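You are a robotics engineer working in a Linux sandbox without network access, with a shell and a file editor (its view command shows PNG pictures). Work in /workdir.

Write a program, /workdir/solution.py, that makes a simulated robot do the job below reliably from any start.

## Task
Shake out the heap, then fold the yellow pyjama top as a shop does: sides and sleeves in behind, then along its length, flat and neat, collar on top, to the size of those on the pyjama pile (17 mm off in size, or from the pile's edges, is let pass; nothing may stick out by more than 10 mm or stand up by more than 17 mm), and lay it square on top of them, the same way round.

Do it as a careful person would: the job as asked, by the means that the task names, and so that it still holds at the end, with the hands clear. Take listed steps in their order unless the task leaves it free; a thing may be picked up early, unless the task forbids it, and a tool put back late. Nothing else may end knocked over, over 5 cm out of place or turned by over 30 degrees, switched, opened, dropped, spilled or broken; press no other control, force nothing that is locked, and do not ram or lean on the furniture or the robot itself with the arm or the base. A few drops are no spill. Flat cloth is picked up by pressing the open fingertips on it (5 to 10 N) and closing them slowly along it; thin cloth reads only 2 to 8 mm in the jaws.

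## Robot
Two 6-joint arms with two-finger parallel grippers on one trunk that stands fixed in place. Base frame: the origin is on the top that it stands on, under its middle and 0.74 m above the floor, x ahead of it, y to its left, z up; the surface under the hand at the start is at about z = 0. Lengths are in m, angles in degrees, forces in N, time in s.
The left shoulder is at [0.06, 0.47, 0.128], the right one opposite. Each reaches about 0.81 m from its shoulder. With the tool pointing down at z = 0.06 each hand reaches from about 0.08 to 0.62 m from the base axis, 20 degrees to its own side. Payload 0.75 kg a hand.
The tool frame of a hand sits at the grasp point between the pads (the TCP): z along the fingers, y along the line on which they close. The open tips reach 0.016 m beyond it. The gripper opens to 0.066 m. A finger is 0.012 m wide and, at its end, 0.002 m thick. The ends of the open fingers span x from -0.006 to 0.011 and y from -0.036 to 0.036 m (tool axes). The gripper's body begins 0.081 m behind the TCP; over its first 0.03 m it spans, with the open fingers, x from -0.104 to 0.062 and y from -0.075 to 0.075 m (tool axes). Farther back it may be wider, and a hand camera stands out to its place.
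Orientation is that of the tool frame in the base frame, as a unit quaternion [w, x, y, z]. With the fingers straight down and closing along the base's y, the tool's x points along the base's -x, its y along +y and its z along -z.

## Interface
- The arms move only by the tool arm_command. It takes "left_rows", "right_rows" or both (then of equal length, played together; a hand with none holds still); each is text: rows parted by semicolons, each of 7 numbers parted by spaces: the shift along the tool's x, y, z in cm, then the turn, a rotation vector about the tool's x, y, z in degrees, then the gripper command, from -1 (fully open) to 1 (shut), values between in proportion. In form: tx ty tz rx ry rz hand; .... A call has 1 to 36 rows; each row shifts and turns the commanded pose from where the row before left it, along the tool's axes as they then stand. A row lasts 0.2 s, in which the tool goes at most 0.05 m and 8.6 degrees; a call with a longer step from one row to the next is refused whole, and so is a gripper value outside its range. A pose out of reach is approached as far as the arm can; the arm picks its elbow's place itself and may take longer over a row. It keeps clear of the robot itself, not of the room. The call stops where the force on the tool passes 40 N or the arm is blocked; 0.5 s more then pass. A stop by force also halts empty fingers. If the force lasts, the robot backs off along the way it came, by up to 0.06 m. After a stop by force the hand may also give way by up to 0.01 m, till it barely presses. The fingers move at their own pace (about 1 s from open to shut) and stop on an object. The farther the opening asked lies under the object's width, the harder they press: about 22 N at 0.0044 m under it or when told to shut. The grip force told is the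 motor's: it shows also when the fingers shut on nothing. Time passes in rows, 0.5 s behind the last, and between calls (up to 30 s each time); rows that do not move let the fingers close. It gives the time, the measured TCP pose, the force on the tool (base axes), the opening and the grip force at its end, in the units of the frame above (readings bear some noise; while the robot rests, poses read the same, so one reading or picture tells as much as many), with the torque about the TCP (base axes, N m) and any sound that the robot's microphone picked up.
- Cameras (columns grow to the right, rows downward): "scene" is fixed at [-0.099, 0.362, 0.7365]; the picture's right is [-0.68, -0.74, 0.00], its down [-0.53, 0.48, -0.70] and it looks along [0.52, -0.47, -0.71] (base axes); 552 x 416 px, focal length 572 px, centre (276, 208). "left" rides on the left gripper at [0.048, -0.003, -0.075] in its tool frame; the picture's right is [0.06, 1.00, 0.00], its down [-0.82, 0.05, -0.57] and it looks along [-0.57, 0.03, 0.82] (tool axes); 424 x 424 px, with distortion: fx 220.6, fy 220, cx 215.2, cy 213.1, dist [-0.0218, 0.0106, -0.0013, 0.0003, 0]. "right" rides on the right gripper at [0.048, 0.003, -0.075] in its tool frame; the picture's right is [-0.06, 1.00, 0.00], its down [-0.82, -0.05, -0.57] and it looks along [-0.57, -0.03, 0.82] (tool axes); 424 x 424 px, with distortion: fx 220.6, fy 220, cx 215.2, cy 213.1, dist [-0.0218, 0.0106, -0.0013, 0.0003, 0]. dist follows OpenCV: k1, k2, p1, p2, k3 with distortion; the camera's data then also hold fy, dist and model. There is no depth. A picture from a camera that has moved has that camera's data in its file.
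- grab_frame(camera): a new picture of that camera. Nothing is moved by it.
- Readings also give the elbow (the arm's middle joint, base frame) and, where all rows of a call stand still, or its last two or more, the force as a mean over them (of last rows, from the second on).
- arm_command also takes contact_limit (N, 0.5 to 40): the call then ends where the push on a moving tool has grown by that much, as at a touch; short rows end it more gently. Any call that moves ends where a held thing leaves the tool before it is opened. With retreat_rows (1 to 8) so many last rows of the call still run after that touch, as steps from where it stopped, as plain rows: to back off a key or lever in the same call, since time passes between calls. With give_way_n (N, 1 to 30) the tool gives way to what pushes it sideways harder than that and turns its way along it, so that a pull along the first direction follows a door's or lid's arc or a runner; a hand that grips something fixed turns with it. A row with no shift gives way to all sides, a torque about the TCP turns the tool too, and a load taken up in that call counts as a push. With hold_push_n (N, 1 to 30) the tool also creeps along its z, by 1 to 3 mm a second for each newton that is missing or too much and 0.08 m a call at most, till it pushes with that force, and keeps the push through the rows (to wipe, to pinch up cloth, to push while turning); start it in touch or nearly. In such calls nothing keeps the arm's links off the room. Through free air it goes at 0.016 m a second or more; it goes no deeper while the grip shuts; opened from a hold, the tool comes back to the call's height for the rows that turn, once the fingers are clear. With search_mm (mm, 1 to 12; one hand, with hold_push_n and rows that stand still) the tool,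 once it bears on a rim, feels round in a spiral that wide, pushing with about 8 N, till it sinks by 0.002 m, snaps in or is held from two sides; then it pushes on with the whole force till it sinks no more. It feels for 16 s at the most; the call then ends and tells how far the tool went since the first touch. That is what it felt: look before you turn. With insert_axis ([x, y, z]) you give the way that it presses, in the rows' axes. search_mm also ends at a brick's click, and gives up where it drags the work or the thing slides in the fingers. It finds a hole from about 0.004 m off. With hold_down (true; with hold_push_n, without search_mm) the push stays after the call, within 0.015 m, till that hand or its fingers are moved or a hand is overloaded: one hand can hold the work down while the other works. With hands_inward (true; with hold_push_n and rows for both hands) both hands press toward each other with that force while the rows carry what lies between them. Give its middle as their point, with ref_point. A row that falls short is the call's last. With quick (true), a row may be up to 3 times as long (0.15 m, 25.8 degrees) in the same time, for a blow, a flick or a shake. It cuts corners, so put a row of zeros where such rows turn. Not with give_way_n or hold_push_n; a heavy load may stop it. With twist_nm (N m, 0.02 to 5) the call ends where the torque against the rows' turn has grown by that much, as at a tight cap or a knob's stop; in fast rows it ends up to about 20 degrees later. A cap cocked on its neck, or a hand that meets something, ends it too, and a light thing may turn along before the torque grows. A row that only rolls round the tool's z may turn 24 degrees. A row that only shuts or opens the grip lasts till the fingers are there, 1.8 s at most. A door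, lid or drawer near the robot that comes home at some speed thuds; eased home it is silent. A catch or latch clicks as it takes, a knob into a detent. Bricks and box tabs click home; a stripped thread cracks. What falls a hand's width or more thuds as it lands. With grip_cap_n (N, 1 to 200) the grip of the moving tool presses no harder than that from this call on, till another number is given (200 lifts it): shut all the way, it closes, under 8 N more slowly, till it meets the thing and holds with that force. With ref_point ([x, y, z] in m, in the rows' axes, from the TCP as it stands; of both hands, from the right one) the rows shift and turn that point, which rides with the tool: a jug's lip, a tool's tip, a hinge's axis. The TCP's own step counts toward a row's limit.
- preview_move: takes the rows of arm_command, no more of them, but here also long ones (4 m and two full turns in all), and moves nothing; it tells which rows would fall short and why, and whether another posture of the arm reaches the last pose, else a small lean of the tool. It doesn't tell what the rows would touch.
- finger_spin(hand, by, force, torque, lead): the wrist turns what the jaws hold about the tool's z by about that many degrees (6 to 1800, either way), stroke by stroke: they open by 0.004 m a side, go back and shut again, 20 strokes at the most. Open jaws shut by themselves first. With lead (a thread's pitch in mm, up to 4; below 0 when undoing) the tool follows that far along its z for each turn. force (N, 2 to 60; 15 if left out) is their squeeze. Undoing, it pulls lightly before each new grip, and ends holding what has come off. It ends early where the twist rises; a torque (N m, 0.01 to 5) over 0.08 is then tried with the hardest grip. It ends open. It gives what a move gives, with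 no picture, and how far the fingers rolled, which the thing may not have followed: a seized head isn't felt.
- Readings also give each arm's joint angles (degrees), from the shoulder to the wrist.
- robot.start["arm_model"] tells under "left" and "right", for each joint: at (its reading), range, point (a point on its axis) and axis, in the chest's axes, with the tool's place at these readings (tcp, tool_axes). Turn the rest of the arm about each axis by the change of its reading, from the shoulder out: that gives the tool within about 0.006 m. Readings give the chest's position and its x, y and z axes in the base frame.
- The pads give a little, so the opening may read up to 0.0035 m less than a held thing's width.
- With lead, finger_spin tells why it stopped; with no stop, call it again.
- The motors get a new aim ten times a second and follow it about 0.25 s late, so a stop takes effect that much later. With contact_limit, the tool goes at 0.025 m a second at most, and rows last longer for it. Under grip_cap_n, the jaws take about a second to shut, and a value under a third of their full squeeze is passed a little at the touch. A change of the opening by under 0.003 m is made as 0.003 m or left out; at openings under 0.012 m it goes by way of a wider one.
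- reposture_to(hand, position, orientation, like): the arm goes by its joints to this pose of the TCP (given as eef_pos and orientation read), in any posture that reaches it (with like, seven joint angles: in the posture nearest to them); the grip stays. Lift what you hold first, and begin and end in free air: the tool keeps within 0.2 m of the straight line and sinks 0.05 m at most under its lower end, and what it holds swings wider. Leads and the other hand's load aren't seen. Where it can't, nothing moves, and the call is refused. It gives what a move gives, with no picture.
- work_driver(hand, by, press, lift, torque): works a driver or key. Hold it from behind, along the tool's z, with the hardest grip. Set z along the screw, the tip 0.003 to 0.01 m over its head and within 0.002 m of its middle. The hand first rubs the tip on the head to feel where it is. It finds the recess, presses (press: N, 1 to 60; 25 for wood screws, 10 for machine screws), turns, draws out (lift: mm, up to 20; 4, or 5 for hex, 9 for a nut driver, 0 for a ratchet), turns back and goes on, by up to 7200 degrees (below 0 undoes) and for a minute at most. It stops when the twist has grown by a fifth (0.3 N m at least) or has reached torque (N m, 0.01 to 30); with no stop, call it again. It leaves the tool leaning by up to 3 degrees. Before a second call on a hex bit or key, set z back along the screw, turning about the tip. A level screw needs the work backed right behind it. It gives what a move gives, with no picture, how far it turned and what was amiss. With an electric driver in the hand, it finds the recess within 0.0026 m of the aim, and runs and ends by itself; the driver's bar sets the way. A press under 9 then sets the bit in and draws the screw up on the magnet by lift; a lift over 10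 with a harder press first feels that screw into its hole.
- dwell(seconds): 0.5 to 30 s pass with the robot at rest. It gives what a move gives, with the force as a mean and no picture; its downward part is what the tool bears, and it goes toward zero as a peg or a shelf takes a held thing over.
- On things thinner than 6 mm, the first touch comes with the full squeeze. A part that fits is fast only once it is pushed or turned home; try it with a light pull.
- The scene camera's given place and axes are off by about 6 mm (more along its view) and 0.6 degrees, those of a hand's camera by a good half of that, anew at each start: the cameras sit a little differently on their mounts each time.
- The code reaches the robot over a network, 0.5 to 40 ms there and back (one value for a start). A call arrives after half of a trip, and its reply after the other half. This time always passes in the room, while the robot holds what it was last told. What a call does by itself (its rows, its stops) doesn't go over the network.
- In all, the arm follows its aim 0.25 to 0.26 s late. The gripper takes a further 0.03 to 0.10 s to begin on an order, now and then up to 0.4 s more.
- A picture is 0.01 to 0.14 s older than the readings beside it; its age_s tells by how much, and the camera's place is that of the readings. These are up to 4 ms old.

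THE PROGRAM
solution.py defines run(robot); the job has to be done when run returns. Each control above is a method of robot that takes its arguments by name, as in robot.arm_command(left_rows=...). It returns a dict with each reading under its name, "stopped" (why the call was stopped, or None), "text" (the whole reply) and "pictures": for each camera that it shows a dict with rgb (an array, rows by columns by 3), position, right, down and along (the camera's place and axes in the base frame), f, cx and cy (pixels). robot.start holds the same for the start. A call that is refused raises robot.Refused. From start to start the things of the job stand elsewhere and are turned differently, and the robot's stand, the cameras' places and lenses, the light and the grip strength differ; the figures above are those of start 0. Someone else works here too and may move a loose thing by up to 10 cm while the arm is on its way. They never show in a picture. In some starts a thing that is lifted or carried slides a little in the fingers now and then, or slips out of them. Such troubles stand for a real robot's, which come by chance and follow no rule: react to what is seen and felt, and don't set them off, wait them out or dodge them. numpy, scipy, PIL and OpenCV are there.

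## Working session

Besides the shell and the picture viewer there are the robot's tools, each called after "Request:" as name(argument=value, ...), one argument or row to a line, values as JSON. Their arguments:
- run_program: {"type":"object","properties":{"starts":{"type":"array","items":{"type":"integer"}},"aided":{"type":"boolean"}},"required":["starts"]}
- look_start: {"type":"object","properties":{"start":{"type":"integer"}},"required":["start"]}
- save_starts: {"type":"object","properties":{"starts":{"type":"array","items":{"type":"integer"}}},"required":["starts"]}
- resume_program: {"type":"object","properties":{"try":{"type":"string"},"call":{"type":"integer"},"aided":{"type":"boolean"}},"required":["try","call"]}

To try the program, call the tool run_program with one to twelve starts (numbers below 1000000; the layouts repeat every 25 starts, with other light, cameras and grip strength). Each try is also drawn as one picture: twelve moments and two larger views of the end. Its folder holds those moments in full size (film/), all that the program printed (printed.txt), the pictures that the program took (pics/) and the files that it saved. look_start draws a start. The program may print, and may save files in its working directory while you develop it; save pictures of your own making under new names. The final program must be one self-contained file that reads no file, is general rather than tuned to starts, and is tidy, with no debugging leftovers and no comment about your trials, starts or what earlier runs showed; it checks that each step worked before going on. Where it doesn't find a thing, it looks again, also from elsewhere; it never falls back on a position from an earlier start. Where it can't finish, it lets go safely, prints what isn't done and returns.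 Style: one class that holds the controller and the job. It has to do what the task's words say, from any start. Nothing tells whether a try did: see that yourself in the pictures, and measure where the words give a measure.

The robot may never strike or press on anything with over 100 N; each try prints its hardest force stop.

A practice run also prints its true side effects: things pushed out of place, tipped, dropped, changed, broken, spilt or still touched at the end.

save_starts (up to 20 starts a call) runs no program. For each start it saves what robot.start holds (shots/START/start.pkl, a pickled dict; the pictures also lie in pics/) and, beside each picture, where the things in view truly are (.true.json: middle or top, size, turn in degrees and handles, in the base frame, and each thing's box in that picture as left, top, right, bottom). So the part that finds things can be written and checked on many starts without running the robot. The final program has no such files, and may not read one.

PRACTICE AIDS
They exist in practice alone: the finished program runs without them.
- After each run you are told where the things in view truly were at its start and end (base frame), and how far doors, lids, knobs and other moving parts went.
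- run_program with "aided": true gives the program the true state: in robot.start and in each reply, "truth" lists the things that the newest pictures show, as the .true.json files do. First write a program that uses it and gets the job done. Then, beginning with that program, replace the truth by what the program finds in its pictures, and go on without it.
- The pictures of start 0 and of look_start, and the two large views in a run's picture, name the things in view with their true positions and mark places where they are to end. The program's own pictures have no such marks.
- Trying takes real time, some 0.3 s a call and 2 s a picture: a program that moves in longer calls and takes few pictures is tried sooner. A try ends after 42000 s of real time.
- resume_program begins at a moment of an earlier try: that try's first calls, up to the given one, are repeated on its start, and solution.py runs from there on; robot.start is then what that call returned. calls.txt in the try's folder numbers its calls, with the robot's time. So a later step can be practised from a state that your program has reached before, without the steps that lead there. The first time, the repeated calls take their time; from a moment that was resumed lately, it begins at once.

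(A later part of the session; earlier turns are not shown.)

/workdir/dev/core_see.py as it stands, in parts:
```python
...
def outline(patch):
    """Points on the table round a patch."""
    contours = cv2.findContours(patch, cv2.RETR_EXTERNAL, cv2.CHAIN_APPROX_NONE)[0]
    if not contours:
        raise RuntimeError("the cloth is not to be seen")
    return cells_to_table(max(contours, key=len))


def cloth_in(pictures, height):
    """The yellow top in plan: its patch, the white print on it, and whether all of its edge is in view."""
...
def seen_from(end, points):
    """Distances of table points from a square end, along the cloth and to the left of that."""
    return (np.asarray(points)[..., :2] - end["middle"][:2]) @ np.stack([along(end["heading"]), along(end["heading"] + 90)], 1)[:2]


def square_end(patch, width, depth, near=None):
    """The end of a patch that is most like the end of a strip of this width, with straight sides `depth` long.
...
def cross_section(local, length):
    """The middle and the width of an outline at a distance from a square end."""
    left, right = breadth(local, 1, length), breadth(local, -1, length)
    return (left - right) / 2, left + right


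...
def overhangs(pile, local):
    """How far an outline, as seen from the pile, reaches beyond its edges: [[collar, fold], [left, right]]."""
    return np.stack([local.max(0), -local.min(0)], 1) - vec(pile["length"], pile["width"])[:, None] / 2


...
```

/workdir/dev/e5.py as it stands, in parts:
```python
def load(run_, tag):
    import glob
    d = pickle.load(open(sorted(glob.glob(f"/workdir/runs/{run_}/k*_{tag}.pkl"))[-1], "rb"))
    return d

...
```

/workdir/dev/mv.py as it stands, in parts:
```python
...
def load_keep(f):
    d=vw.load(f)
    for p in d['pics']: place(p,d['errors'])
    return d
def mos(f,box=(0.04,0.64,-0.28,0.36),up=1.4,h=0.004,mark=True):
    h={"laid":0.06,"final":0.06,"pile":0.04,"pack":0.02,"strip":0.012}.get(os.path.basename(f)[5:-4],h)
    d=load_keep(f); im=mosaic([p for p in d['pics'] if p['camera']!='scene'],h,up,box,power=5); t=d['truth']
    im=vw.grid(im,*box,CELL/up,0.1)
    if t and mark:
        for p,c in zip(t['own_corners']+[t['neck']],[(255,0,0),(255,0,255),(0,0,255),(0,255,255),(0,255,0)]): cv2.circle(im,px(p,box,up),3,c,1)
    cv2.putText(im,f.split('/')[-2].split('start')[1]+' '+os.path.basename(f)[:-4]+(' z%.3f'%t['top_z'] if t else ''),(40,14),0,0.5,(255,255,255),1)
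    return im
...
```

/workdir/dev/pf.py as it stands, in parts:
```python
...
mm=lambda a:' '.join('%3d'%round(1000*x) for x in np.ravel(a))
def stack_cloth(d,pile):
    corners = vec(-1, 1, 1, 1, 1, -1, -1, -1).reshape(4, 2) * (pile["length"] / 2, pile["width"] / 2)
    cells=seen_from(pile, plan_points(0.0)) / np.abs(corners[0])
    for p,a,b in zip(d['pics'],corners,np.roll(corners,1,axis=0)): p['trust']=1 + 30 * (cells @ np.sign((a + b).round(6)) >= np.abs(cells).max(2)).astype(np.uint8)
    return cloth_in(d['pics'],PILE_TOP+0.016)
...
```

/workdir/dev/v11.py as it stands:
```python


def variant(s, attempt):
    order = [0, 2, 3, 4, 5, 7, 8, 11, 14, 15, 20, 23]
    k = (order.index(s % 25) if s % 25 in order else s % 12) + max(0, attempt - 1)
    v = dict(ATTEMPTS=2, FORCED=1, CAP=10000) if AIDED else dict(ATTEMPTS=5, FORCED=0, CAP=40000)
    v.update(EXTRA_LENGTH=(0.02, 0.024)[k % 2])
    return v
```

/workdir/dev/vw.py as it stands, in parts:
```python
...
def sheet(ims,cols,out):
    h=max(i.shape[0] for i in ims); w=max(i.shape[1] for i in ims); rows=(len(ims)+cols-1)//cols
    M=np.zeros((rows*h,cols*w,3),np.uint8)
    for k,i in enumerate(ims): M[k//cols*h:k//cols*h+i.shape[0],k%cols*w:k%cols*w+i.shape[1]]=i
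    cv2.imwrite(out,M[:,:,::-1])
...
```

```bash
cd /workdir; cat > /tmp/ll.py <<'EOF'
exec(open('/workdir/dev/pf.py').read().split("if __name__=='__main__'")[0])
import re
def tips(line):
    return {h:np.array(x.split(),float) for h,x in re.findall(r' ([lr]) \[([^\]]*)\]',line)}
for run in sys.argv[1].split(','):
  for dd in sorted(glob.glob(f'/workdir/runs/{run}_start*'),key=lambda d:int(d.split('start')[1])):
    s=dd.split('start')[1]; L=open(dd+'/log.txt').read().split('\n')
    keep=lambda xs,t:[int(x.split('KEEP ')[1].split()[0]) for x in xs if 'KEEP' in x and f' {t} ' in x]
    for i in [j for j,x in enumerate(L) if 'PINCH lay_on_pile right' in x and len(tips(L[j+1]))==2]:
        if not keep(L[i:],'laid'): continue
        A=load_keep(f'{dd}/k{keep(L[:i],"pack")[-1]:03d}_pack.pkl'); B=load_keep(f'{dd}/k{keep(L[i:],"laid")[0]:03d}_laid.pkl'); P=B['pile']
        pk=square_end(cloth_in(A['pics'],0.014)['patch'],0.186,0.17,180); m,w=cross_section(pk['local'],0.16)
        o=overhangs(P,seen_from(P,outline(stack_cloth(B,P)['patch'])))
        jl=[j for j in range(i) if 'PINCH lay_on_pile left' in L[j]][-1]
        back=lambda j:next(tips(L[k]) for k in range(j,0,-1) if tips(L[k]))
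        a={**back(jl),**back(i)}; T=[tips(x) for x in L[i+1:i+12] if len(tips(x))==2]
        hem=seen_from(P,np.array(B['truth']['own_corners']))
        print(s,'len,w',mm([pk['length'],w]),'pinch L,R u',mm([seen_from(pk,a[h])[0] for h in 'lr']),'v',mm([m-seen_from(pk,a[h])[1] for h in 'lr']),'g',L[jl].split()[-1][3:],L[i].split()[-1][3:],'| over v',mm([seen_from(P,T[1][h])[1] for h in 'lr']),'end u',mm([seen_from(P,T[2][h])[0] for h in 'lr']),'v',mm([seen_from(P,T[2][h])[1] for h in 'lr']),'z',mm([T[2][h][2]-.042 for h in 'lr']),'| laid',mm(o),'| pile',P['middle'][:2].round(2),round(P['heading']))
EOF
python3 /tmp/ll.py 029,028
```

```text
126 len,w 248 181 pinch L,R u 151 149 v  52 -49 g 06 085 | over v  62 -55 end u  24  26 v  58 -57 z  12  20 | laid -13  -9  -2  11 | pile [ 0.28 -0.18] 2
131 len,w 244 176 pinch L,R u 153 152 v  53 -52 g 073 08 | over v  61 -58 end u  28  32 v  63 -59 z  16  22 | laid -13  -2 -10  12 | pile [ 0.35 -0.17] 12
131 len,w 245 185 pinch L,R u 152 147 v  59 -62 g 07 073 | over v  69 -66 end u  28  27 v  67 -69 z  18  21 | laid -11  -7   2  -6 | pile [ 0.36 -0.17] 15
134 len,w 239 173 pinch L,R u 155 158 v  41 -42 g 072 083 | over v  51 -47 end u  24  25 v  50 -49 z  17  19 | laid -21  -1  -3  -6 | pile [ 0.29 -0.16] 0
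134 len,w 241 179 pinch L,R u 159 153 v  63 -50 g 043 079 | over v  73 -55 end u  29  24 v  72 -55 z  21  18 | laid -29   2   3  -2 | pile [ 0.3  -0.17] 4
135 len,w 245 188 pinch L,R u 148 149 v  55 -58 g 077 075 | over v  64 -62 end u  24  26 v  68 -65 z  15  22 | laid -23  18  -4  12 | pile [ 0.34 -0.17] 17
137 len,w 249 191 pinch L,R u 156 148 v  69 -53 g 065 071 | over v  81 -56 end u  31  32 v  76 -57 z  11  18 | laid -12   4   5   2 | pile [ 0.36 -0.15] 8
137 len,w 248 189 pinch L,R u 155 151 v  57 -62 g 081 077 | over v  63 -67 end u  30  26 v  64 -69 z  17  18 | laid -15   8 -10  24 | pile [ 0.36 -0.18] 16
138 len,w 242 193 pinch L,R u 155 154 v  64 -61 g 071 077 | over v  72 -69 end u  26  27 v  72 -70 z  17  17 | laid -29   1   9  11 | pile [ 0.38 -0.18] 33
138 len,w 248 188 pinch L,R u 147 146 v  59 -56 g 081 087 | over v  69 -64 end u  18  21 v  67 -65 z  20  17 | laid   4   1   5   6 | pile [ 0.39 -0.17] 30
141 len,w 244 178 pinch L,R u 157 154 v  53 -52 g 068 072 | over v  62 -58 end u  29  28 v  62 -59 z  21  18 | laid -14  -1  -2   8 | pile [ 0.37 -0.17] 21
143 len,w 244 179 pinch L,R u 153 148 v  54 -57 g 066 061 | over v  64 -63 end u  33  26 v  64 -63 z  17  18 | laid -19   9  -6   8 | pile [ 0.4  -0.16] 30
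143 len,w 243 181 pinch L,R u 150 146 v  52 -57 g 075 075 | over v  61 -62 end u  28  19 v  62 -64 z  15  17 | laid -22   4  -5  10 | pile [ 0.42 -0.15] 28
144 len,w 237 178 pinch L,R u 160 160 v  51 -49 g 069 076 | over v  59 -53 end u  30  28 v  60 -55 z  16  14 | laid -20   7  -5   7 | pile [ 0.41 -0.16] 26
146 len,w 250 186 pinch L,R u 141 141 v  50 -53 g 081 072 | over v  61 -58 end u  13  16 v  60 -61 z  21  23 | laid  -1 -10  15   9 | pile [ 0.33 -0.21] 27
147 len,w 231 182 pinch L,R u 155 152 v  58 -57 g 033 067 | over v  72 -64 end u  22  22 v  70 -63 z  15  15 | laid -31   6   7  -5 | pile [ 0.42 -0.15] 26
100 len,w 239 180 pinch L,R u 160 157 v  60 -59 g 075 081 | over v  68 -64 end u  27  27 v  67 -69 z  15  14 | laid -33  22  -2  -1 | pile [ 0.36 -0.15] 8
102 len,w 244 187 pinch L,R u 149 149 v  55 -54 g 062 089 | over v  64 -59 end u  20  25 v  64 -60 z  15  17 | laid -17   5   1  10 | pile [ 0.31 -0.22] 24
103 len,w 241 184 pinch L,R u 155 156 v  61 -61 g 068 084 | over v  70 -68 end u  26  23 v  72 -70 z  12  16 | laid -32  -1  -5  12 | pile [ 0.21 -0.25] 24
104 len,w 250 182 pinch L,R u 148 149 v  62 -59 g 059 077 | over v  70 -64 end u  32  30 v  71 -66 z  13  13 | laid -14   4  -7   2 | pile [ 0.45 -0.13] 31
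105 len,w 267 191 pinch L,R u 142 142 v  65 -61 g 074 07 | over v  71 -68 end u  25  29 v  74 -70 z  17  16 | laid  11 -18  12  25 | pile [ 0.31 -0.19] 16
107 len,w 242 182 pinch L,R u 145 146 v  57 -55 g 064 07 | over v  63 -61 end u  16  19 v  67 -64 z  15  18 | laid -24  10  -6   4 | pile [ 0.28 -0.21] 21
108 len,w 240 180 pinch L,R u 153 154 v  55 -53 g 073 073 | over v  64 -58 end u  20  23 v  64 -60 z  14  14 | laid -27  17   0  -2 | pile [ 0.38 -0.18] 28
111 len,w 240 174 pinch L,R u 162 162 v  57 -49 g 07 078 | over v  62 -58 end u  21  26 v  60 -60 z  21  14 | laid -25   5  24 -13 | pile [ 0.39 -0.16] 25
111 len,w 258 180 pinch L,R u 141 139 v  56 -56 g 078 086 | over v  66 -61 end u  18  23 v  64 -61 z  20  16 | laid   5  -9   1  11 | pile [ 0.4  -0.17] 28
114 len,w 231 182 pinch L,R u 164 165 v  57 -59 g 068 077 | over v  66 -65 end u  26  30 v  66 -67 z  12  18 | laid -41   8  -1  -1 | pile [ 0.25 -0.19] 1
115 len,w 246 186 pinch L,R u 143 145 v  59 -57 g 078 084 | over v  67 -61 end u  21  22 v  69 -65 z  12  19 | laid  -1   0   0   9 | pile [ 0.39 -0.15] 14
120 len,w 248 186 pinch L,R u 149 149 v  56 -55 g 069 079 | over v  66 -61 end u  30  31 v  65 -62 z  14  12 | laid   4  -9  -4   5 | pile [ 0.45 -0.13] 34
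123 len,w 241 181 pinch L,R u 153 153 v  58 -58 g 083 075 | over v  66 -65 end u  29  28 v  66 -66 z  16  13 | laid -21  12   0  -7 | pile [ 0.44 -0.14] 30
```

```bash
cd /workdir; for s in 134 126 137 143; do echo == $s; grep -B14 "PRINT.*no hold" runs/029_start$s/log.txt | grep "PINCH" | cut -c1-70 | paste -sd' ' | sed 's/\[[^]]*\] PINCH//g' | cut -c1-600; done; grep -h "PINCH" runs/029_start*/log.txt | awk '{k=$5" "$6; n[k]++; if ($7<0.0015) m[k]++; if ($7>=0.02) b[k]++} END {for (k in n) print k, n[k], m[k]+0, b[k]+0}' | sort; grep -h "BARED" runs/029_start*/log.txt | awk '$5>0.0003{print $5}' | paste -sd' '; grep -n -A8 "BARED 0.00[1-9]" runs/029_start143/log.txt | cut -c1-160 | head -30
```

```text
== 134
 lay_by_hem right 0.0  lay_by_hem right 0.0  lay_by_hem right 0.0  lay_by_hem right 0.0  lay_by_hem right 0.0  lay_by_hem right 0.0  lay_by_hem right 0.0  lay_by_hem right 0.0  lay_by_hem right 0.0  lay_by_hem right 0.0  lay_by_hem right 0.0  lay_by_hem right 0.0  lay_by_hem right 0.0  lay_by_hem right 0.0  lay_by_hem right 0.0  lay_by_hem right 0.0
== 126
 lay_across right 0.0  lay_across right 0.0  lay_across right 0.0  lay_across right 0.0
== 137
 shake_open right 0.0459  shake_open right 0.0459  shake_open right 0.0459  shake_open right 0.0459
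== 143
 lay_by_hem left 0.0  lay_by_hem left 0.0  lay_by_hem left 0.0  lay_by_hem left 0.0
draw_out left 16 0 0
draw_out right 16 0 0
fetch left 11 0 0
fold_length left 19 0 0
fold_length right 19 0 0
fold_point left 39 0 0
fold_point right 39 0 0
for hand, 4 0 4
lay_across left 15 0 0
lay_across right 21 8 0
lay_by_hem left 75 7 0
lay_by_hem right 90 27 0
lay_on_pile left 19 0 0
lay_on_pile right 19 0 0
shake_open left 78 3 0
shake_open right 81 6 4
spread_heap left 11 0 0
spread_heap right 11 0 0
0.000748 0.0015 0.0014039999999999999 0.0005639999999999999 0.00035999999999999997 0.0005 0.00032399999999999996
568:[896.4 6169 #690] BARED 0.0015
569-[896.4 6169 #690] PRINT While laying the top flat, the top has been moved.
570-[896.4 6169 #690] PUT DOWN Traceback (most recent call last):
571-  File "solution.py", line 1271, in lay_flat
572-    before, laid = laid, self.lay_anew(top, laid, repeats, misses)
573-                         ~~~~~~~~~~~~~^^^^^^^^^^^^^^^^^^^^^^^^^^^^
574-  File "solution.py", line 1253, in lay_anew
575-    way[1](*way[2:])
576-    ~~~~~~^^^^^^^^^^
--
596:[904.7 6180 #705] BARED 0.0014039999999999999
597-[904.7 6180 #705] PRINT While laying the top flat, the top has been moved.
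598-[904.7 6180 #705] PUT DOWN Traceback (most recent call last):
599-  File "solution.py", line 1271, in lay_flat
600-    before, laid = laid, self.lay_anew(top, laid, repeats, misses)
601-                         ~~~~~~~~~~~~~^^^^^^^^^^^^^^^^^^^^^^^^^^^^
602-  File "solution.py", line 1253, in lay_anew
603-    way[1](*way[2:])
604-    ~~~~~~^^^^^^^^^^
```

```bash
cd /workdir; grep -n -B3 -A1 "PINCH shake_open right 0.0459" runs/029_start137/log.txt | cut -c1-330 | head -12; grep -B6 "STOP shake_open stopped in row 1[34]" runs/029_start131/log.txt | cut -c1-250; grep -B3 -A3 "STOP lay_on_pile" runs/029_start137/log.txt | cut -c1-250; grep -A28 "PUT DOWN" runs/029_start138/log.txt | grep "File\|Error" | sed -n 5,16p | cut -c1-120; grep -B4 "cannot reach" runs/029_start138/log.txt | grep "^\[" | cut -c1-200 | head -8
```

```text
491-[860.6 5650 #653] PINCH shake_open left 0.0062
492-[861.7 5666 #654]    3  r [ 0.311 -0.032  0.132] e[119.  19. 105.] F[1.4, 1.2, 1.5] g0.0459 
493-[863.5 5695 #655]    18 {'hold_push_n': 7.0, 'insert_axis': [0.0531, 0.1492, 0.9874]} r [ 0.31  -0.027  0.115] e[101.   9.  91.] F[1.4, 1.5, 2.2] g0.0459 
494:[863.5 5695 #655] PINCH shake_open right 0.0459
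495-[864.7 5715 #656]    2  r [ 0.31  -0.027  0.115] e[101.   8. -15.] F[0.1, -1.5, 4.9] g0.066 
496-[865.9 5737 #657]    4  r [ 0.31  -0.027  0.115] e[118.  19.  88.] F[-0.1, -1.6, 4.7] g0.0459 
497-[866.7 5749 #658]    18 {'hold_push_n': 7.0, 'insert_axis': [0.106, 0.1932, 0.9754]} r [ 0.31  -0.027  0.115] e[100.   5.  90.] F[-0.3, -2.4, 4.7] g0.0459 
498:[866.7 5749 #658] PINCH shake_open right 0.0459
499-[867.6 5767 #659]    2  r [ 0.308 -0.032  0.128] e[99. -0. -2.] F[-3.4, -4.8, -1.4] g0.066 
500-[868.8 5788 #660]    4  r [ 0.308 -0.028  0.121] e[108.  22.  93.] F[2.1, 0.0, 7.7] g0.0459 
501-[869.6 5800 #661]    18 {'hold_push_n': 7.0, 'insert_axis': [0.106, 0.1932, 0.9754]} r [ 0.308 -0.028  0.121] e[90.  8. 96.] F[1.8, -0.3, 6.6] g0.0459 
502:[869.6 5800 #661] PINCH shake_open right 0.0459
[896.5 6326 #714] SQUARE_END {'middle': array([0.561, 0.153, 0.   ]), 'heading': -159.96, 'width': 0.302, 'fit': 0.939, 'length': 0.428}
[896.5 6326 #714] SEE_TOP {'middle': array([0.561, 0.153, 0.   ]), 'heading': -159.96, 'width': 0.302, 'fit': 0.939, 'length': 0.428, 'face_up': False, 'curled': [-1]}
[899.7 6328 #715]    9  l [0.177 0.24  0.142] e[ 1. -1. -5.] F[1.1, -2.8, 0.4] g0.0458 r [ 0.351 -0.152  0.131] e[  2.   0. -16.] F[3.7, 4.2, 0.8] g0.0458 
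[900.9 6329 #716]    3  l [0.176 0.241 0.054] e[-0.  1.  2.] F[0.4, 0.4, 1.5] g0.0458 r [ 0.35  -0.153  0.053] e[ 0. -1.  1.] F[0.9, 0.9, 2.7] g0.0458 
[902.0 6331 #717]    3  l [0.176 0.24  0.028] e[-0.  0.  1.] F[0.3, -0.3, 2.2] g0.0458 
[905.0 6358 #718]    18 {'hold_push_n': 7.0, 'insert_axis': [0.0, 0.1045, 0.9945]} l [0.176 0.241 0.002] e[0. 0. 0.] F[1.0, -4.1, 3.4] g0.043 stopped in row 13 (left hand): the force on the tool passed its limit at 51 N (the readings are from after t
[905.0 6358 #718] STOP shake_open stopped in row 13 (left hand): the force on the tool passed its limit at 51 N (the readings are from after the stop); the commanded pose is now the measured one
[522.9 2786 #396]    3  l [0.202 0.152 0.043] e[1. 2. 1.] F[0.8, -0.8, 1.9] g0.0657 r [ 0.21  -0.008  0.041] e[ 1.  1. -1.] F[0.3, 1.5, 1.7] g0.066 
[524.0 2798 #397]    3  l [0.201 0.15  0.017] e[ 0. -0. -0.] F[0.8, -0.1, 2.1] g0.0657 
[526.9 2875 #398]    16 {'hold_push_n': 7.0, 'insert_axis': [-0.24, 0.3746, 0.8956]} l [0.212 0.139 0.009] e[0. 0. 0.] F[0.8, -2.0, 2.1] g0.0139 stopped in row 13 (left hand): the force on the tool passed its limit at 40 N (the readings are from afte
[526.9 2875 #398] STOP lay_on_pile stopped in row 13 (left hand): the force on the tool passed its limit at 40 N (the readings are from after the stop); the commanded pose is now the measured one
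[528.0 2913 #399]    1  l [0.211 0.14  0.01 ] e[-1.  1.  0.] F[1.2, -3.0, 2.8] g0.0065 
[528.0 2913 #399] PINCH lay_on_pile left 0.0065
[529.2 2949 #400]    3  r [ 0.21  -0.005  0.022] e[1. 4. 5.] F[-0.8, 0.1, 2.1] g0.066 
    raise RuntimeError(fault)
RuntimeError: the top has not come to the pile's size
  File "solution.py", line 1271, in lay_flat
  File "solution.py", line 1253, in lay_anew
  File "solution.py", line 1166, in shake_open
  File "solution.py", line 960, in pinch
  File "solution.py", line 830, in move
  File "solution.py", line 808, in route
  File "solution.py", line 189, in reaching
  File "solution.py", line 163, in leant_into_reach
    raise RuntimeError(f"the {hand} hand cannot reach {np.round(p, 2)}")
RuntimeError: the right hand cannot reach [0.46 0.15 0.02]
[752.2 4571 #545] PINCH shake_open left 0.0056
[753.3 4594 #546]    3  r [0.482 0.14  0.022] e[ 0. -2. -6.] F[0.6, 0.5, 2.6] g0.0459 
[757.6 4686 #547]    18 {'hold_push_n': 7.0, 'insert_axis': [0.7618, -0.1045, 0.6393]} r [0.468 0.159 0.015] e[  2.   0. -10.] F[-3.1, -4.7, 8.9] g0.0 
[757.6 4686 #547] PINCH shake_open right 0.0
[757.6 4686 #547] PRINT While laying the top flat, the right hand cannot reach [0.46 0.15 0.02].
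[783.9 4907 #568] PINCH shake_open left 0.0037
[785.0 4928 #569]    3  r [0.426 0.126 0.017] e[ -2.  -1. -10.] F[1.9, 1.7, 1.7] g0.0459 
[790.0 5025 #570]    18 {'hold_push_n': 7.0, 'insert_axis': [-0.5684, 0.3401, 0.7491]} r [0.423 0.137 0.004] e[  9.  -8. -20.] F[-1.7, -8.6, 6.8] g0.0 
```

```bash
cd /workdir; python3 - <<'EOF'
import json,glob
for n in range(25):
    for f in glob.glob(f'/workdir/shots/{n}/pics/*.true.json'):
        t=[t for t in json.load(open(f))['things'] if 'yellow' in t['name']]
        if t: print(n,t[0]['centre'][:2],t[0]['own_corners'][2][:2],end=' | '); break
EOF
grep -n "KEEP" runs/029_start143/log.txt | sed -n 52,58p | cut -c1-60; python3 - <<'EOF'
exec(open('/workdir/dev/mv.py').read().split("if __name__")[0])
vw.sheet([mos(f'/workdir/runs/029_start{s}/k{k:03d}_top.pkl',up=1.6) for s,k in ((134,48),(143,54),(137,52))],3,'/workdir/pics/v.png')
EOF
```

```text
0 [0.288, 0.057] [0.337, -0.041] | 1 [0.288, 0.057] [0.337, -0.041] | 2 [0.282, 0.039] [0.233, 0.137] | 3 [0.288, 0.057] [0.337, -0.041] | 4 [0.288, 0.057] [0.337, -0.041] | 5 [0.282, 0.039] [0.233, 0.137] | 6 [0.288, 0.057] [0.337, -0.041] | 7 [0.288, 0.057] [0.337, -0.041] | 8 [0.282, 0.039] [0.233, 0.137] | 9 [0.282, 0.039] [0.233, 0.137] | 10 [0.288, 0.057] [0.337, -0.041] | 11 [0.282, 0.039] [0.233, 0.137] | 12 [0.282, 0.039] [0.233, 0.137] | 13 [0.288, 0.057] [0.337, -0.041] | 14 [0.288, 0.057] [0.337, -0.041] | 15 [0.288, 0.057] [0.337, -0.041] | 16 [0.288, 0.057] [0.337, -0.041] | 17 [0.288, 0.107] [0.337, 0.009] | 18 [0.288, 0.057] [0.337, -0.041] | 19 [0.288, 0.057] [0.337, -0.041] | 20 [0.282, 0.039] [0.233, 0.137] | 21 [0.282, 0.039] [0.233, 0.137] | 22 [0.288, 0.057] [0.337, -0.041] | 23 [0.282, 0.039] [0.233, 0.137] | 24 [0.288, 0.057] [0.337, -0.041] | 557:[877.6 6066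 #671] KEEP 52 g_shake {'centre': [0.389, 0.1
559:[882.4 6133 #675] KEEP 53 g_shake {'centre': [0.295, 0.1
564:[893.5 6166 #687] KEEP 54 top {'centre': [0.294, 0.122, 
588:[896.4 6170 #693] KEEP 55 g_mishap {'centre': [0.294, 0.
592:[901.7 6176 #702] KEEP 56 top {'centre': [0.294, 0.122, 
616:[904.7 6181 #708] KEEP 57 g_mishap {'centre': [0.294, 0.
620:[910.0 6186 #717] KEEP 58 top {'centre': [0.294, 0.122, 
```

View /workdir/pics/v.png

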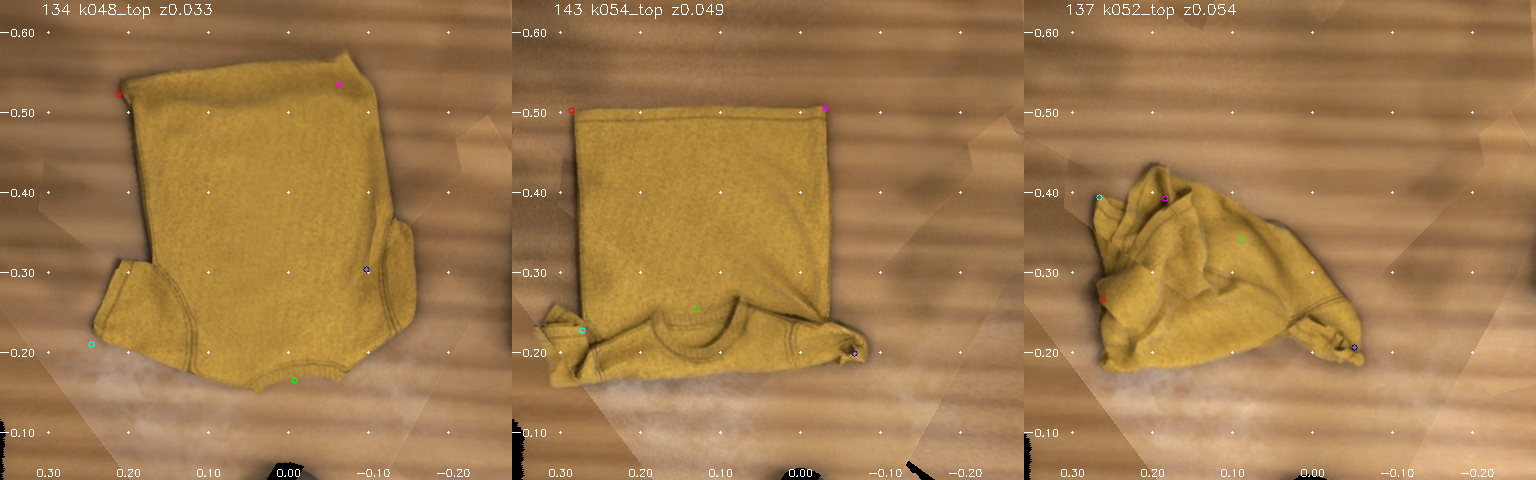

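```bash
cd /workdir/dev; ls; wc -l core_head.py core_cam.py core_see.py core_plan.py job.py tail.py devrun.py v11.py; cat mk; cat core_head.py
```

```text
ba.py
ba2.py
ba3.py
core_arm.py
core_arm_v3.py
core_cam.py
core_head.py
core_plan.py
core_see.py
devrun.py
dr.py
dw.py
e1.py
e2.py
e3.py
e4.py
e5.py
fake.py
fake2.py
fk
fl.py
gv.py
hm.py
job.py
job_cloth.py
job_cloth_v5.py
job_pile.py
lays.py
lib0.py
mk
mv.py
old
pf.py
ph.py
piles.json
pk.py
pn
push.py
pv.py
queue.json
rw.py
sf.py
st.py
sv.py
tail.py
tl.py
tri.py
v0.py
v1.py
v10.py
v11.py
v2.py
v3.py
v4.py
v5.py
v6.py
v7.py
v8.py
v9.py
vw.py
x1.py
x2.py
x3.py
xp.py
xp2.py
  277 core_head.py
   90 core_cam.py
  259 core_see.py
  104 core_plan.py
  735 job.py
   10 tail.py
  112 devrun.py
    8 v11.py
 1595 total
#!/bin/bash
cd /workdir/dev; cat core_head.py core_cam.py core_see.py core_plan.py job.py "$@" > ../solution.py
"""Shakes out a crumpled pyjama top, folds it as a shop does and lays it on the pile."""
import collections
import contextlib
import itertools
import math

import cv2
import numpy as np
from scipy.ndimage import map_coordinates
from scipy.optimize import least_squares
from scipy.spatial.transform import Rotation

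cv2.setNumThreads(1)

HANDS = ("left", "right")
SIDE, OTHER = {"left": 1.0, "right": -1.0}, {"left": "right", "right": "left"}
UP = np.array([0.0, 0.0, 1.0])

# The arms: link lengths, the kink of the upper arm, joint ranges.
SHOULDER = {"left": np.array([0.06, 0.47, 0.128]), "right": np.array([0.06, -0.47, 0.128])}
UPPER_ARM, FOREARM, WRIST, KINK = 0.3059, 0.30, 0.20, 11.31
JOINT_LOW = np.array([-175.0, -104.0, 2.0, -175.0, 8.0, -175.0])
JOINT_HIGH = np.array([175.0, 70.0, 178.0, 175.0, 126.0, 175.0])
JOINT_SIGN = {"left": np.array([-1, 1, 1, -1, 1, -1]), "right": np.ones(6)}
TIP, FULL_OPENING, PRESS, MOST_ROLL = 0.016, 0.066, 7.0, 164.0
# Boxes (x, y and z ranges in tool axes) that enclose fingers, rail, camera mount and wrist.
GRIPPER = np.array([[(-0.012, 0.012), (-0.04, 0.04), (-0.08, 0.0)],
                    [(-0.035, 0.062), (-0.075, 0.075), (-0.112, -0.078)],
                    [(-0.125, 0.03), (-0.035, 0.035), (-0.17, -0.08)],
                    [(-0.04, 0.04), (-0.04, 0.04), (-0.24, -0.11)]])
GRIPPER_POINTS = np.vstack([np.stack(np.meshgrid(*(np.linspace(*r, n) for r, n in zip(box, (4, 4, 3)))), -1).reshape(-1, 3)
                            for box in GRIPPER])

CAMERA_AT, CAMERA_AXES = np.array([0.048, 0.0, -0.075]), np.array([(0, -0.82, -0.57), (1, 0, 0), (0, -0.57, 0.82)])

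# The workplace: walls ahead and on the left, the camera mast at the origin.
WALL_X, WALL_Y, ELBOW_LIMIT, MAST_RADIUS, FOOT_RADIUS = 0.735, 0.60, 0.515, 0.06, 0.115
PILE_TOP, RIM = 0.042, 0.012  # The rounded rim of a folded top does not show in its top's colour.

# The top, laid flat: the width of its body, its least length, and the least reach of an uncurled sleeve from its middle.
BODY_WIDTH, FLAT_LENGTH, SLEEVE_REACH = 0.325, 0.42, 0.224
MOON_AREA = 0.0015  # So much white shows only where the front lies up.
CUFF_REACH, CUFF_LENGTH, HEM_INSET = 0.247, 0.317, 0.02
# Folds come out wider than they are aimed, and the front shorter once it lies on top of the other layers.
HEM_ALLOWANCE, SLEEVE_ALLOWANCES, FOLD_ALLOWANCE = 0.012, (0.016, 0.022), 0.014
EXTRA_LENGTH, SHORTENING = 0.018, 0.025

# Ways to pinch: how far within the edge the inner fingertip presses, the opening, the tilt,
# and whether the outer finger sweeps the cloth to the inner one.
Pinch = collections.namedtuple("Pinch", "depth opening tilt sweep")
CUFF_PINCH, EDGE_PINCH, CORNER_PINCH = Pinch(0.019, 0.038, 0, False), Pinch(0.026, 0.04, 4, True), Pinch(0.04, 0.064, 22, True)
LOOSE_PINCH, TOP_LAYER_PINCH = Pinch(0.032, 0.046, 6, True), Pinch(0.05, 0.04, 0, True)
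UNTWIST, TAUT, LANDING, BRUSH, LAY_LEVEL = 0.75, 0.008, 0.008, 0.04, 0.02
ATTEMPTS, ROUNDS, LEEWAY, EVEN = 5, 16, 0.015, 0.04
DRAW_RISE, DRAW_SLACK = 0.02, 0.01
PATS = ((0.035, (0.058, -0.058)), (-0.03, (0.07, -0.024)), (-0.03, (0.024, -0.07)))

# The plan view of the table: rows run along x, columns along y.
CELL, PLAN_CORNER, PLAN_SHAPE = 0.002, np.array([-0.04, -0.60]), (388, 600)


def vec(*values):
    return np.array(values, float)


def unit(v):
    return np.asarray(v, float) / (np.linalg.norm(v) + 1e-12)


def heading_of(v):
    return math.degrees(math.atan2(v[1], v[0]))


def along(heading):
    return vec(math.cos(math.radians(heading)), math.sin(math.radians(heading)), 0.0)


def wrapped(degrees):
    return (degrees + 180.0) % 360.0 - 180.0


def turn(axis, degrees):
    return cv2.Rodrigues(unit(axis) * math.radians(degrees))[0]


def rotvec(R):
    return Rotation.from_matrix(R).as_rotvec()


def tool_axes(yaw, lean=0.0, toward=None):
    """Fingers down, closing across `yaw`, then leant so that they point toward a heading."""
    down = turn(UP, yaw) @ np.diag([-1.0, 1.0, -1.0])
    return turn(along((yaw if toward is None else toward) - 90.0), lean) @ down


def outward(hand, p):
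    """Heading from the hand's shoulder to a point."""
    return heading_of(np.asarray(p)[:2] - SHOULDER[hand][:2])


def forward_kinematics(hand, q):
    """TCP, tool axes, and a point and the direction of every joint's axis."""
    ahead, across = along(q[0]), along(q[0] + 90.0)
    upper, fore = math.radians(q[1] + KINK), math.radians(q[1] + q[2])
    elbow = SHOULDER[hand] + UPPER_ARM * (math.sin(upper) * ahead + math.cos(upper) * UP)
    forearm = math.sin(fore) * ahead + math.cos(fore) * UP
    wrist = elbow + FOREARM * forearm
    rolled = tool_axes(q[0], 180.0 - q[1] - q[2]) @ turn(UP, q[3])
    R = rolled @ turn((0, 1, 0), q[4]) @ turn(UP, q[5])
    points = np.array([SHOULDER[hand], SHOULDER[hand], elbow, wrist, wrist, wrist])
    return wrist + WRIST * R[:, 2], R, points, np.array([UP, across, across, forearm, rolled[:, 1], R[:, 2]])


def inverse_kinematics(hand, p, R):
    """Joint angles for a pose; where the arm is too short, those of the stretched arm."""
    w = p - WRIST * R[:, 2] - SHOULDER[hand]
    d = np.clip(np.linalg.norm(w), 0.05, UPPER_ARM + FOREARM - 1e-6)
    upper = math.degrees(math.atan2(math.hypot(w[0], w[1]), w[2])
                         - math.acos((UPPER_ARM ** 2 + d * d - FOREARM ** 2) / (2 * UPPER_ARM * d)))
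    bend = 180.0 - math.degrees(math.acos((UPPER_ARM ** 2 + FOREARM ** 2 - d * d) / (2 * UPPER_ARM * FOREARM)))
    M = tool_axes(heading_of(w), 180.0 - upper - bend).T @ R
    wrist = np.degrees([math.atan2(M[1, 2], M[0, 2]), math.acos(np.clip(M[2, 2], -1, 1)), math.atan2(M[2, 1], -M[2, 0])])
    return vec(heading_of(w), upper - KINK, bend + KINK, *wrist)


def elbow_y(hand, q):
    return SHOULDER[hand][1] + UPPER_ARM * math.sin(math.radians(q[1] + KINK)) * math.sin(math.radians(q[0]))


def off_the_wall(hand, q):
    """Joint angles with the upper arm brought forward until the elbow clears the wall."""
    while elbow_y(hand, q) > ELBOW_LIMIT and q[1] < -KINK:
        q = q + (0, 1, -1, 0, 0, 0)
    return q


def feasible(hand, p, R, margin=1.0):
    """Whether the arm reaches the pose with room at its joints, clear of walls, mast and table."""
    q = inverse_kinematics(hand, p, R)
    if q[2] < KINK + 12 + 8 * margin or abs(q[3]) > 120:
        return False
    if np.any(q < JOINT_LOW + 4 + 3 * margin) or np.any(q > JOINT_HIGH - 4 - 3 * margin):
        return False
    if elbow_y(hand, q) > ELBOW_LIMIT - 0.008 * margin:
        return False
    body = GRIPPER_POINTS @ R.T + p
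    low = body[body[:, 2] < 0.16]
    return (body[:, 0].max() < WALL_X - 0.015 and body[:, 1].max() < WALL_Y - 0.02 and body[48:, 2].min() > 0.012
            and np.all(np.hypot(low[:, 0], low[:, 1]) > np.interp(low[:, 2], (0.03, 0.085, 0.1), (MAST_RADIUS, 0.048, 0.025)))
            and np.all(np.linalg.norm(low[:, :2] - SHOULDER[hand][:2], axis=1) > FOOT_RADIUS))


def leant_into_reach(hand, p, R, margin=1.0, roll=None):
    """The orientation nearest to R, leaning along the arm, in which the hand reaches p; the wrist goes on from `roll`."""
    axis = along(outward(hand, p) - 90.0)
    for lean in sorted(range(-60, 101, 2), key=abs):
        leant = turn(axis, lean) @ R
        wanted = inverse_kinematics(hand, p, leant)[5]
        wanted = wanted if roll is None else roll + wrapped(wanted - roll)
        leant = leant @ turn(UP, np.clip(wanted, -MOST_ROLL, MOST_ROLL) - wanted)
        if feasible(hand, p, leant, margin):
            return leant
    raise RuntimeError(f"the {hand} hand cannot reach {np.round(p, 2)}")


def clearance(pose_a, pose_b):
    """Distance between two grippers."""
    nearest = np.inf
    for (p, R), (q, S) in ((pose_a, pose_b), (pose_b, pose_a)):
        local = ((GRIPPER_POINTS @ R.T + p - q) @ S)[:, None]
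        outside = np.maximum(0.0, np.maximum(GRIPPER[:, :, 0] - local, local - GRIPPER[:, :, 1]))
        nearest = min(nearest, np.linalg.norm(outside, axis=2).min())
    return nearest


def between(pose_a, pose_b, share):
    return (pose_a[0] + share * (pose_b[0] - pose_a[0]),
            pose_a[1] @ cv2.Rodrigues(share * rotvec(pose_a[1].T @ pose_b[1]))[0])


def rows_between(pose_a, pose_b, pace, degrees):
    return max(1, math.ceil(np.linalg.norm(pose_b[0] - pose_a[0]) / pace),
               math.ceil(np.degrees(np.linalg.norm(rotvec(pose_a[1].T @ pose_b[1]))) / degrees))


def reaching(hand, tips, R, roll=None):
    """The TCP pose that puts the fingertips at a point, leaning from R no more than the arm needs."""
    for _ in range(2):
        R = leant_into_reach(hand, tips - TIP * R[:, 2], R, roll=roll)
    return tips - TIP * R[:, 2], R


def pinch_axes(spots, depth=0.0, tilt=0.0, goals=None):
    """For each hand's (spot, direction of closing), the least leaning axes that keep the hands apart.

    The hands can go on by `depth` that way, and tilt so that the rear fingertip is the lower.
    With goals, (place, turn about the vertical), the wrists keep room to get there.
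    """
    choices = []
    for hand, (place, closing) in spots.items():
        options = []
        for quarter, skew, lean in itertools.product((-90, 90), (0, -10, 10, -20, 20, -35, 35), range(-50, 51, 5)):
            heading = heading_of(closing) + skew
            R = turn(along(heading - 90), tilt) @ tool_axes(heading + quarter, lean)
            p = place - TIP * R[:, 2]
            if all(feasible(hand, p + shift, R) for shift in (0.0, depth * along(heading), 0.05 * UP)):
                roll, crowded = inverse_kinematics(hand, p, R)[5], False
                if goals:
                    (goal, twist), other = goals[hand], goals[OTHER[hand]][0]
                    roll = max(abs(roll), abs(roll - twist + outward(hand, goal) - outward(hand, p)))
                    crowded = np.linalg.norm(other - goal) < 0.2 and along(heading + quarter + twist) @ (other - goal) > 0
                options.append((abs(lean) + 1.3 * abs(skew) + 0.2 * abs(roll) + 2 * max(0, abs(roll) - 155) + 60 * crowded, p, R))
        choices.append(options)
    for choice in sorted(itertools.product(*choices), key=lambda choice: sum(option[0] for option in choice))[:4000]:
        if len(choice) == 1 or clearance(choice[0][1:], choice[1][1:]) > 0.03:
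            return {hand: option[2] for hand, option in zip(spots, choice)}
    raise RuntimeError("the cloth lies where the hands cannot pinch it")


def upright(R):
    """The axes with the fingers straight down that close in the same direction as R."""
    return tool_axes(heading_of(R[:, 1]) - 90.0)


def turn_to(direction, heading):
    """The least turn about the vertical that lays a direction along a heading, either way round."""
    return turn(UP, wrapped(2 * (heading - heading_of(direction))) / 2)


def looking_at(hand, p, target, tilt=6.0, roll=0.0):
    """Tool axes that point the fingers from p at a target, rolled about them and tilted back."""
    z = unit(target - p)
    x = -along(outward(hand, p))
    x = unit(x - z * (x @ z))
    return np.stack([x, np.cross(z, x), z], 1) @ turn(UP, roll) @ turn((0, 1, 0), tilt)


def view_pose(hand, p, target):
    """A pose at or near p from which the hand's camera has a target in its free view."""
    for _ in range(60):
        R = looking_at(hand, p, target)
        if feasible(hand, p, R):
            return p, R
        p = p + 0.01 * unit(vec(0.16, 0.34 * SIDE[hand], 0.3) - p)
    raise RuntimeError(f"the {hand} hand cannot look at {np.round(target, 2)}")


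def overhead_pose(hand, eye, points):
    """A pose with the hand's camera at the eye, or as near as the arm reaches, and most of the points clear of the fingers."""
    for _ in range(30):
        options, heading = [], outward(hand, eye)
        for roll, lean in itertools.product(range(-150, 151, 30), range(-20, 41, 10)):
            R = tool_axes(heading + roll, lean, heading)
            right, down, ahead = ((points - eye) @ R @ CAMERA_AXES).T
            free = (np.maximum(abs(right), abs(down)) < 0.88 * ahead) & ((down < -0.34 * ahead) | (abs(right) < 0.18 * ahead))
            if feasible(hand, eye - R @ CAMERA_AT, R):
                options.append((0.001 * abs(roll) - free.mean(), eye - R @ CAMERA_AT, R))
        if options:
            return min(options, key=lambda option: option[0])[1:]
        eye = eye + 0.01 * unit(vec(0.3, 0.3 * SIDE[hand], 0.22) - eye)
    raise RuntimeError(f"the {hand} hand cannot look down from {np.round(eye, 2)}")


def bearing_views(hand, skip, count=13):
    """Poses that look at the table from places, tilts and rolls which differ widely."""
    poses = []
    for k in itertools.count(500 * skip):
        ahead, aside, high, tilt, roll = (0.5 + k * np.sqrt([2, 3, 5, 7, 11])) % 1
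        target = vec(0.3, 0.04, 0.03) if hand == "left" or len(poses) % 2 else vec(0.38, -0.3, 0.0)
        p = vec(0.18 + 0.36 * ahead, SIDE[hand] * (0.42 * aside - 0.05), 0.2 + 0.22 * high)
        R = looking_at(hand, p, target, 25 * tilt - 3, 160 * roll - 80)
        if R[2, 2] < -0.6 and feasible(hand, p, R, 2):
            poses.append((roll, (p, R)))
        if len(poses) == count:
            return [pose for _, pose in sorted(poses, key=lambda item: item[0])]
```

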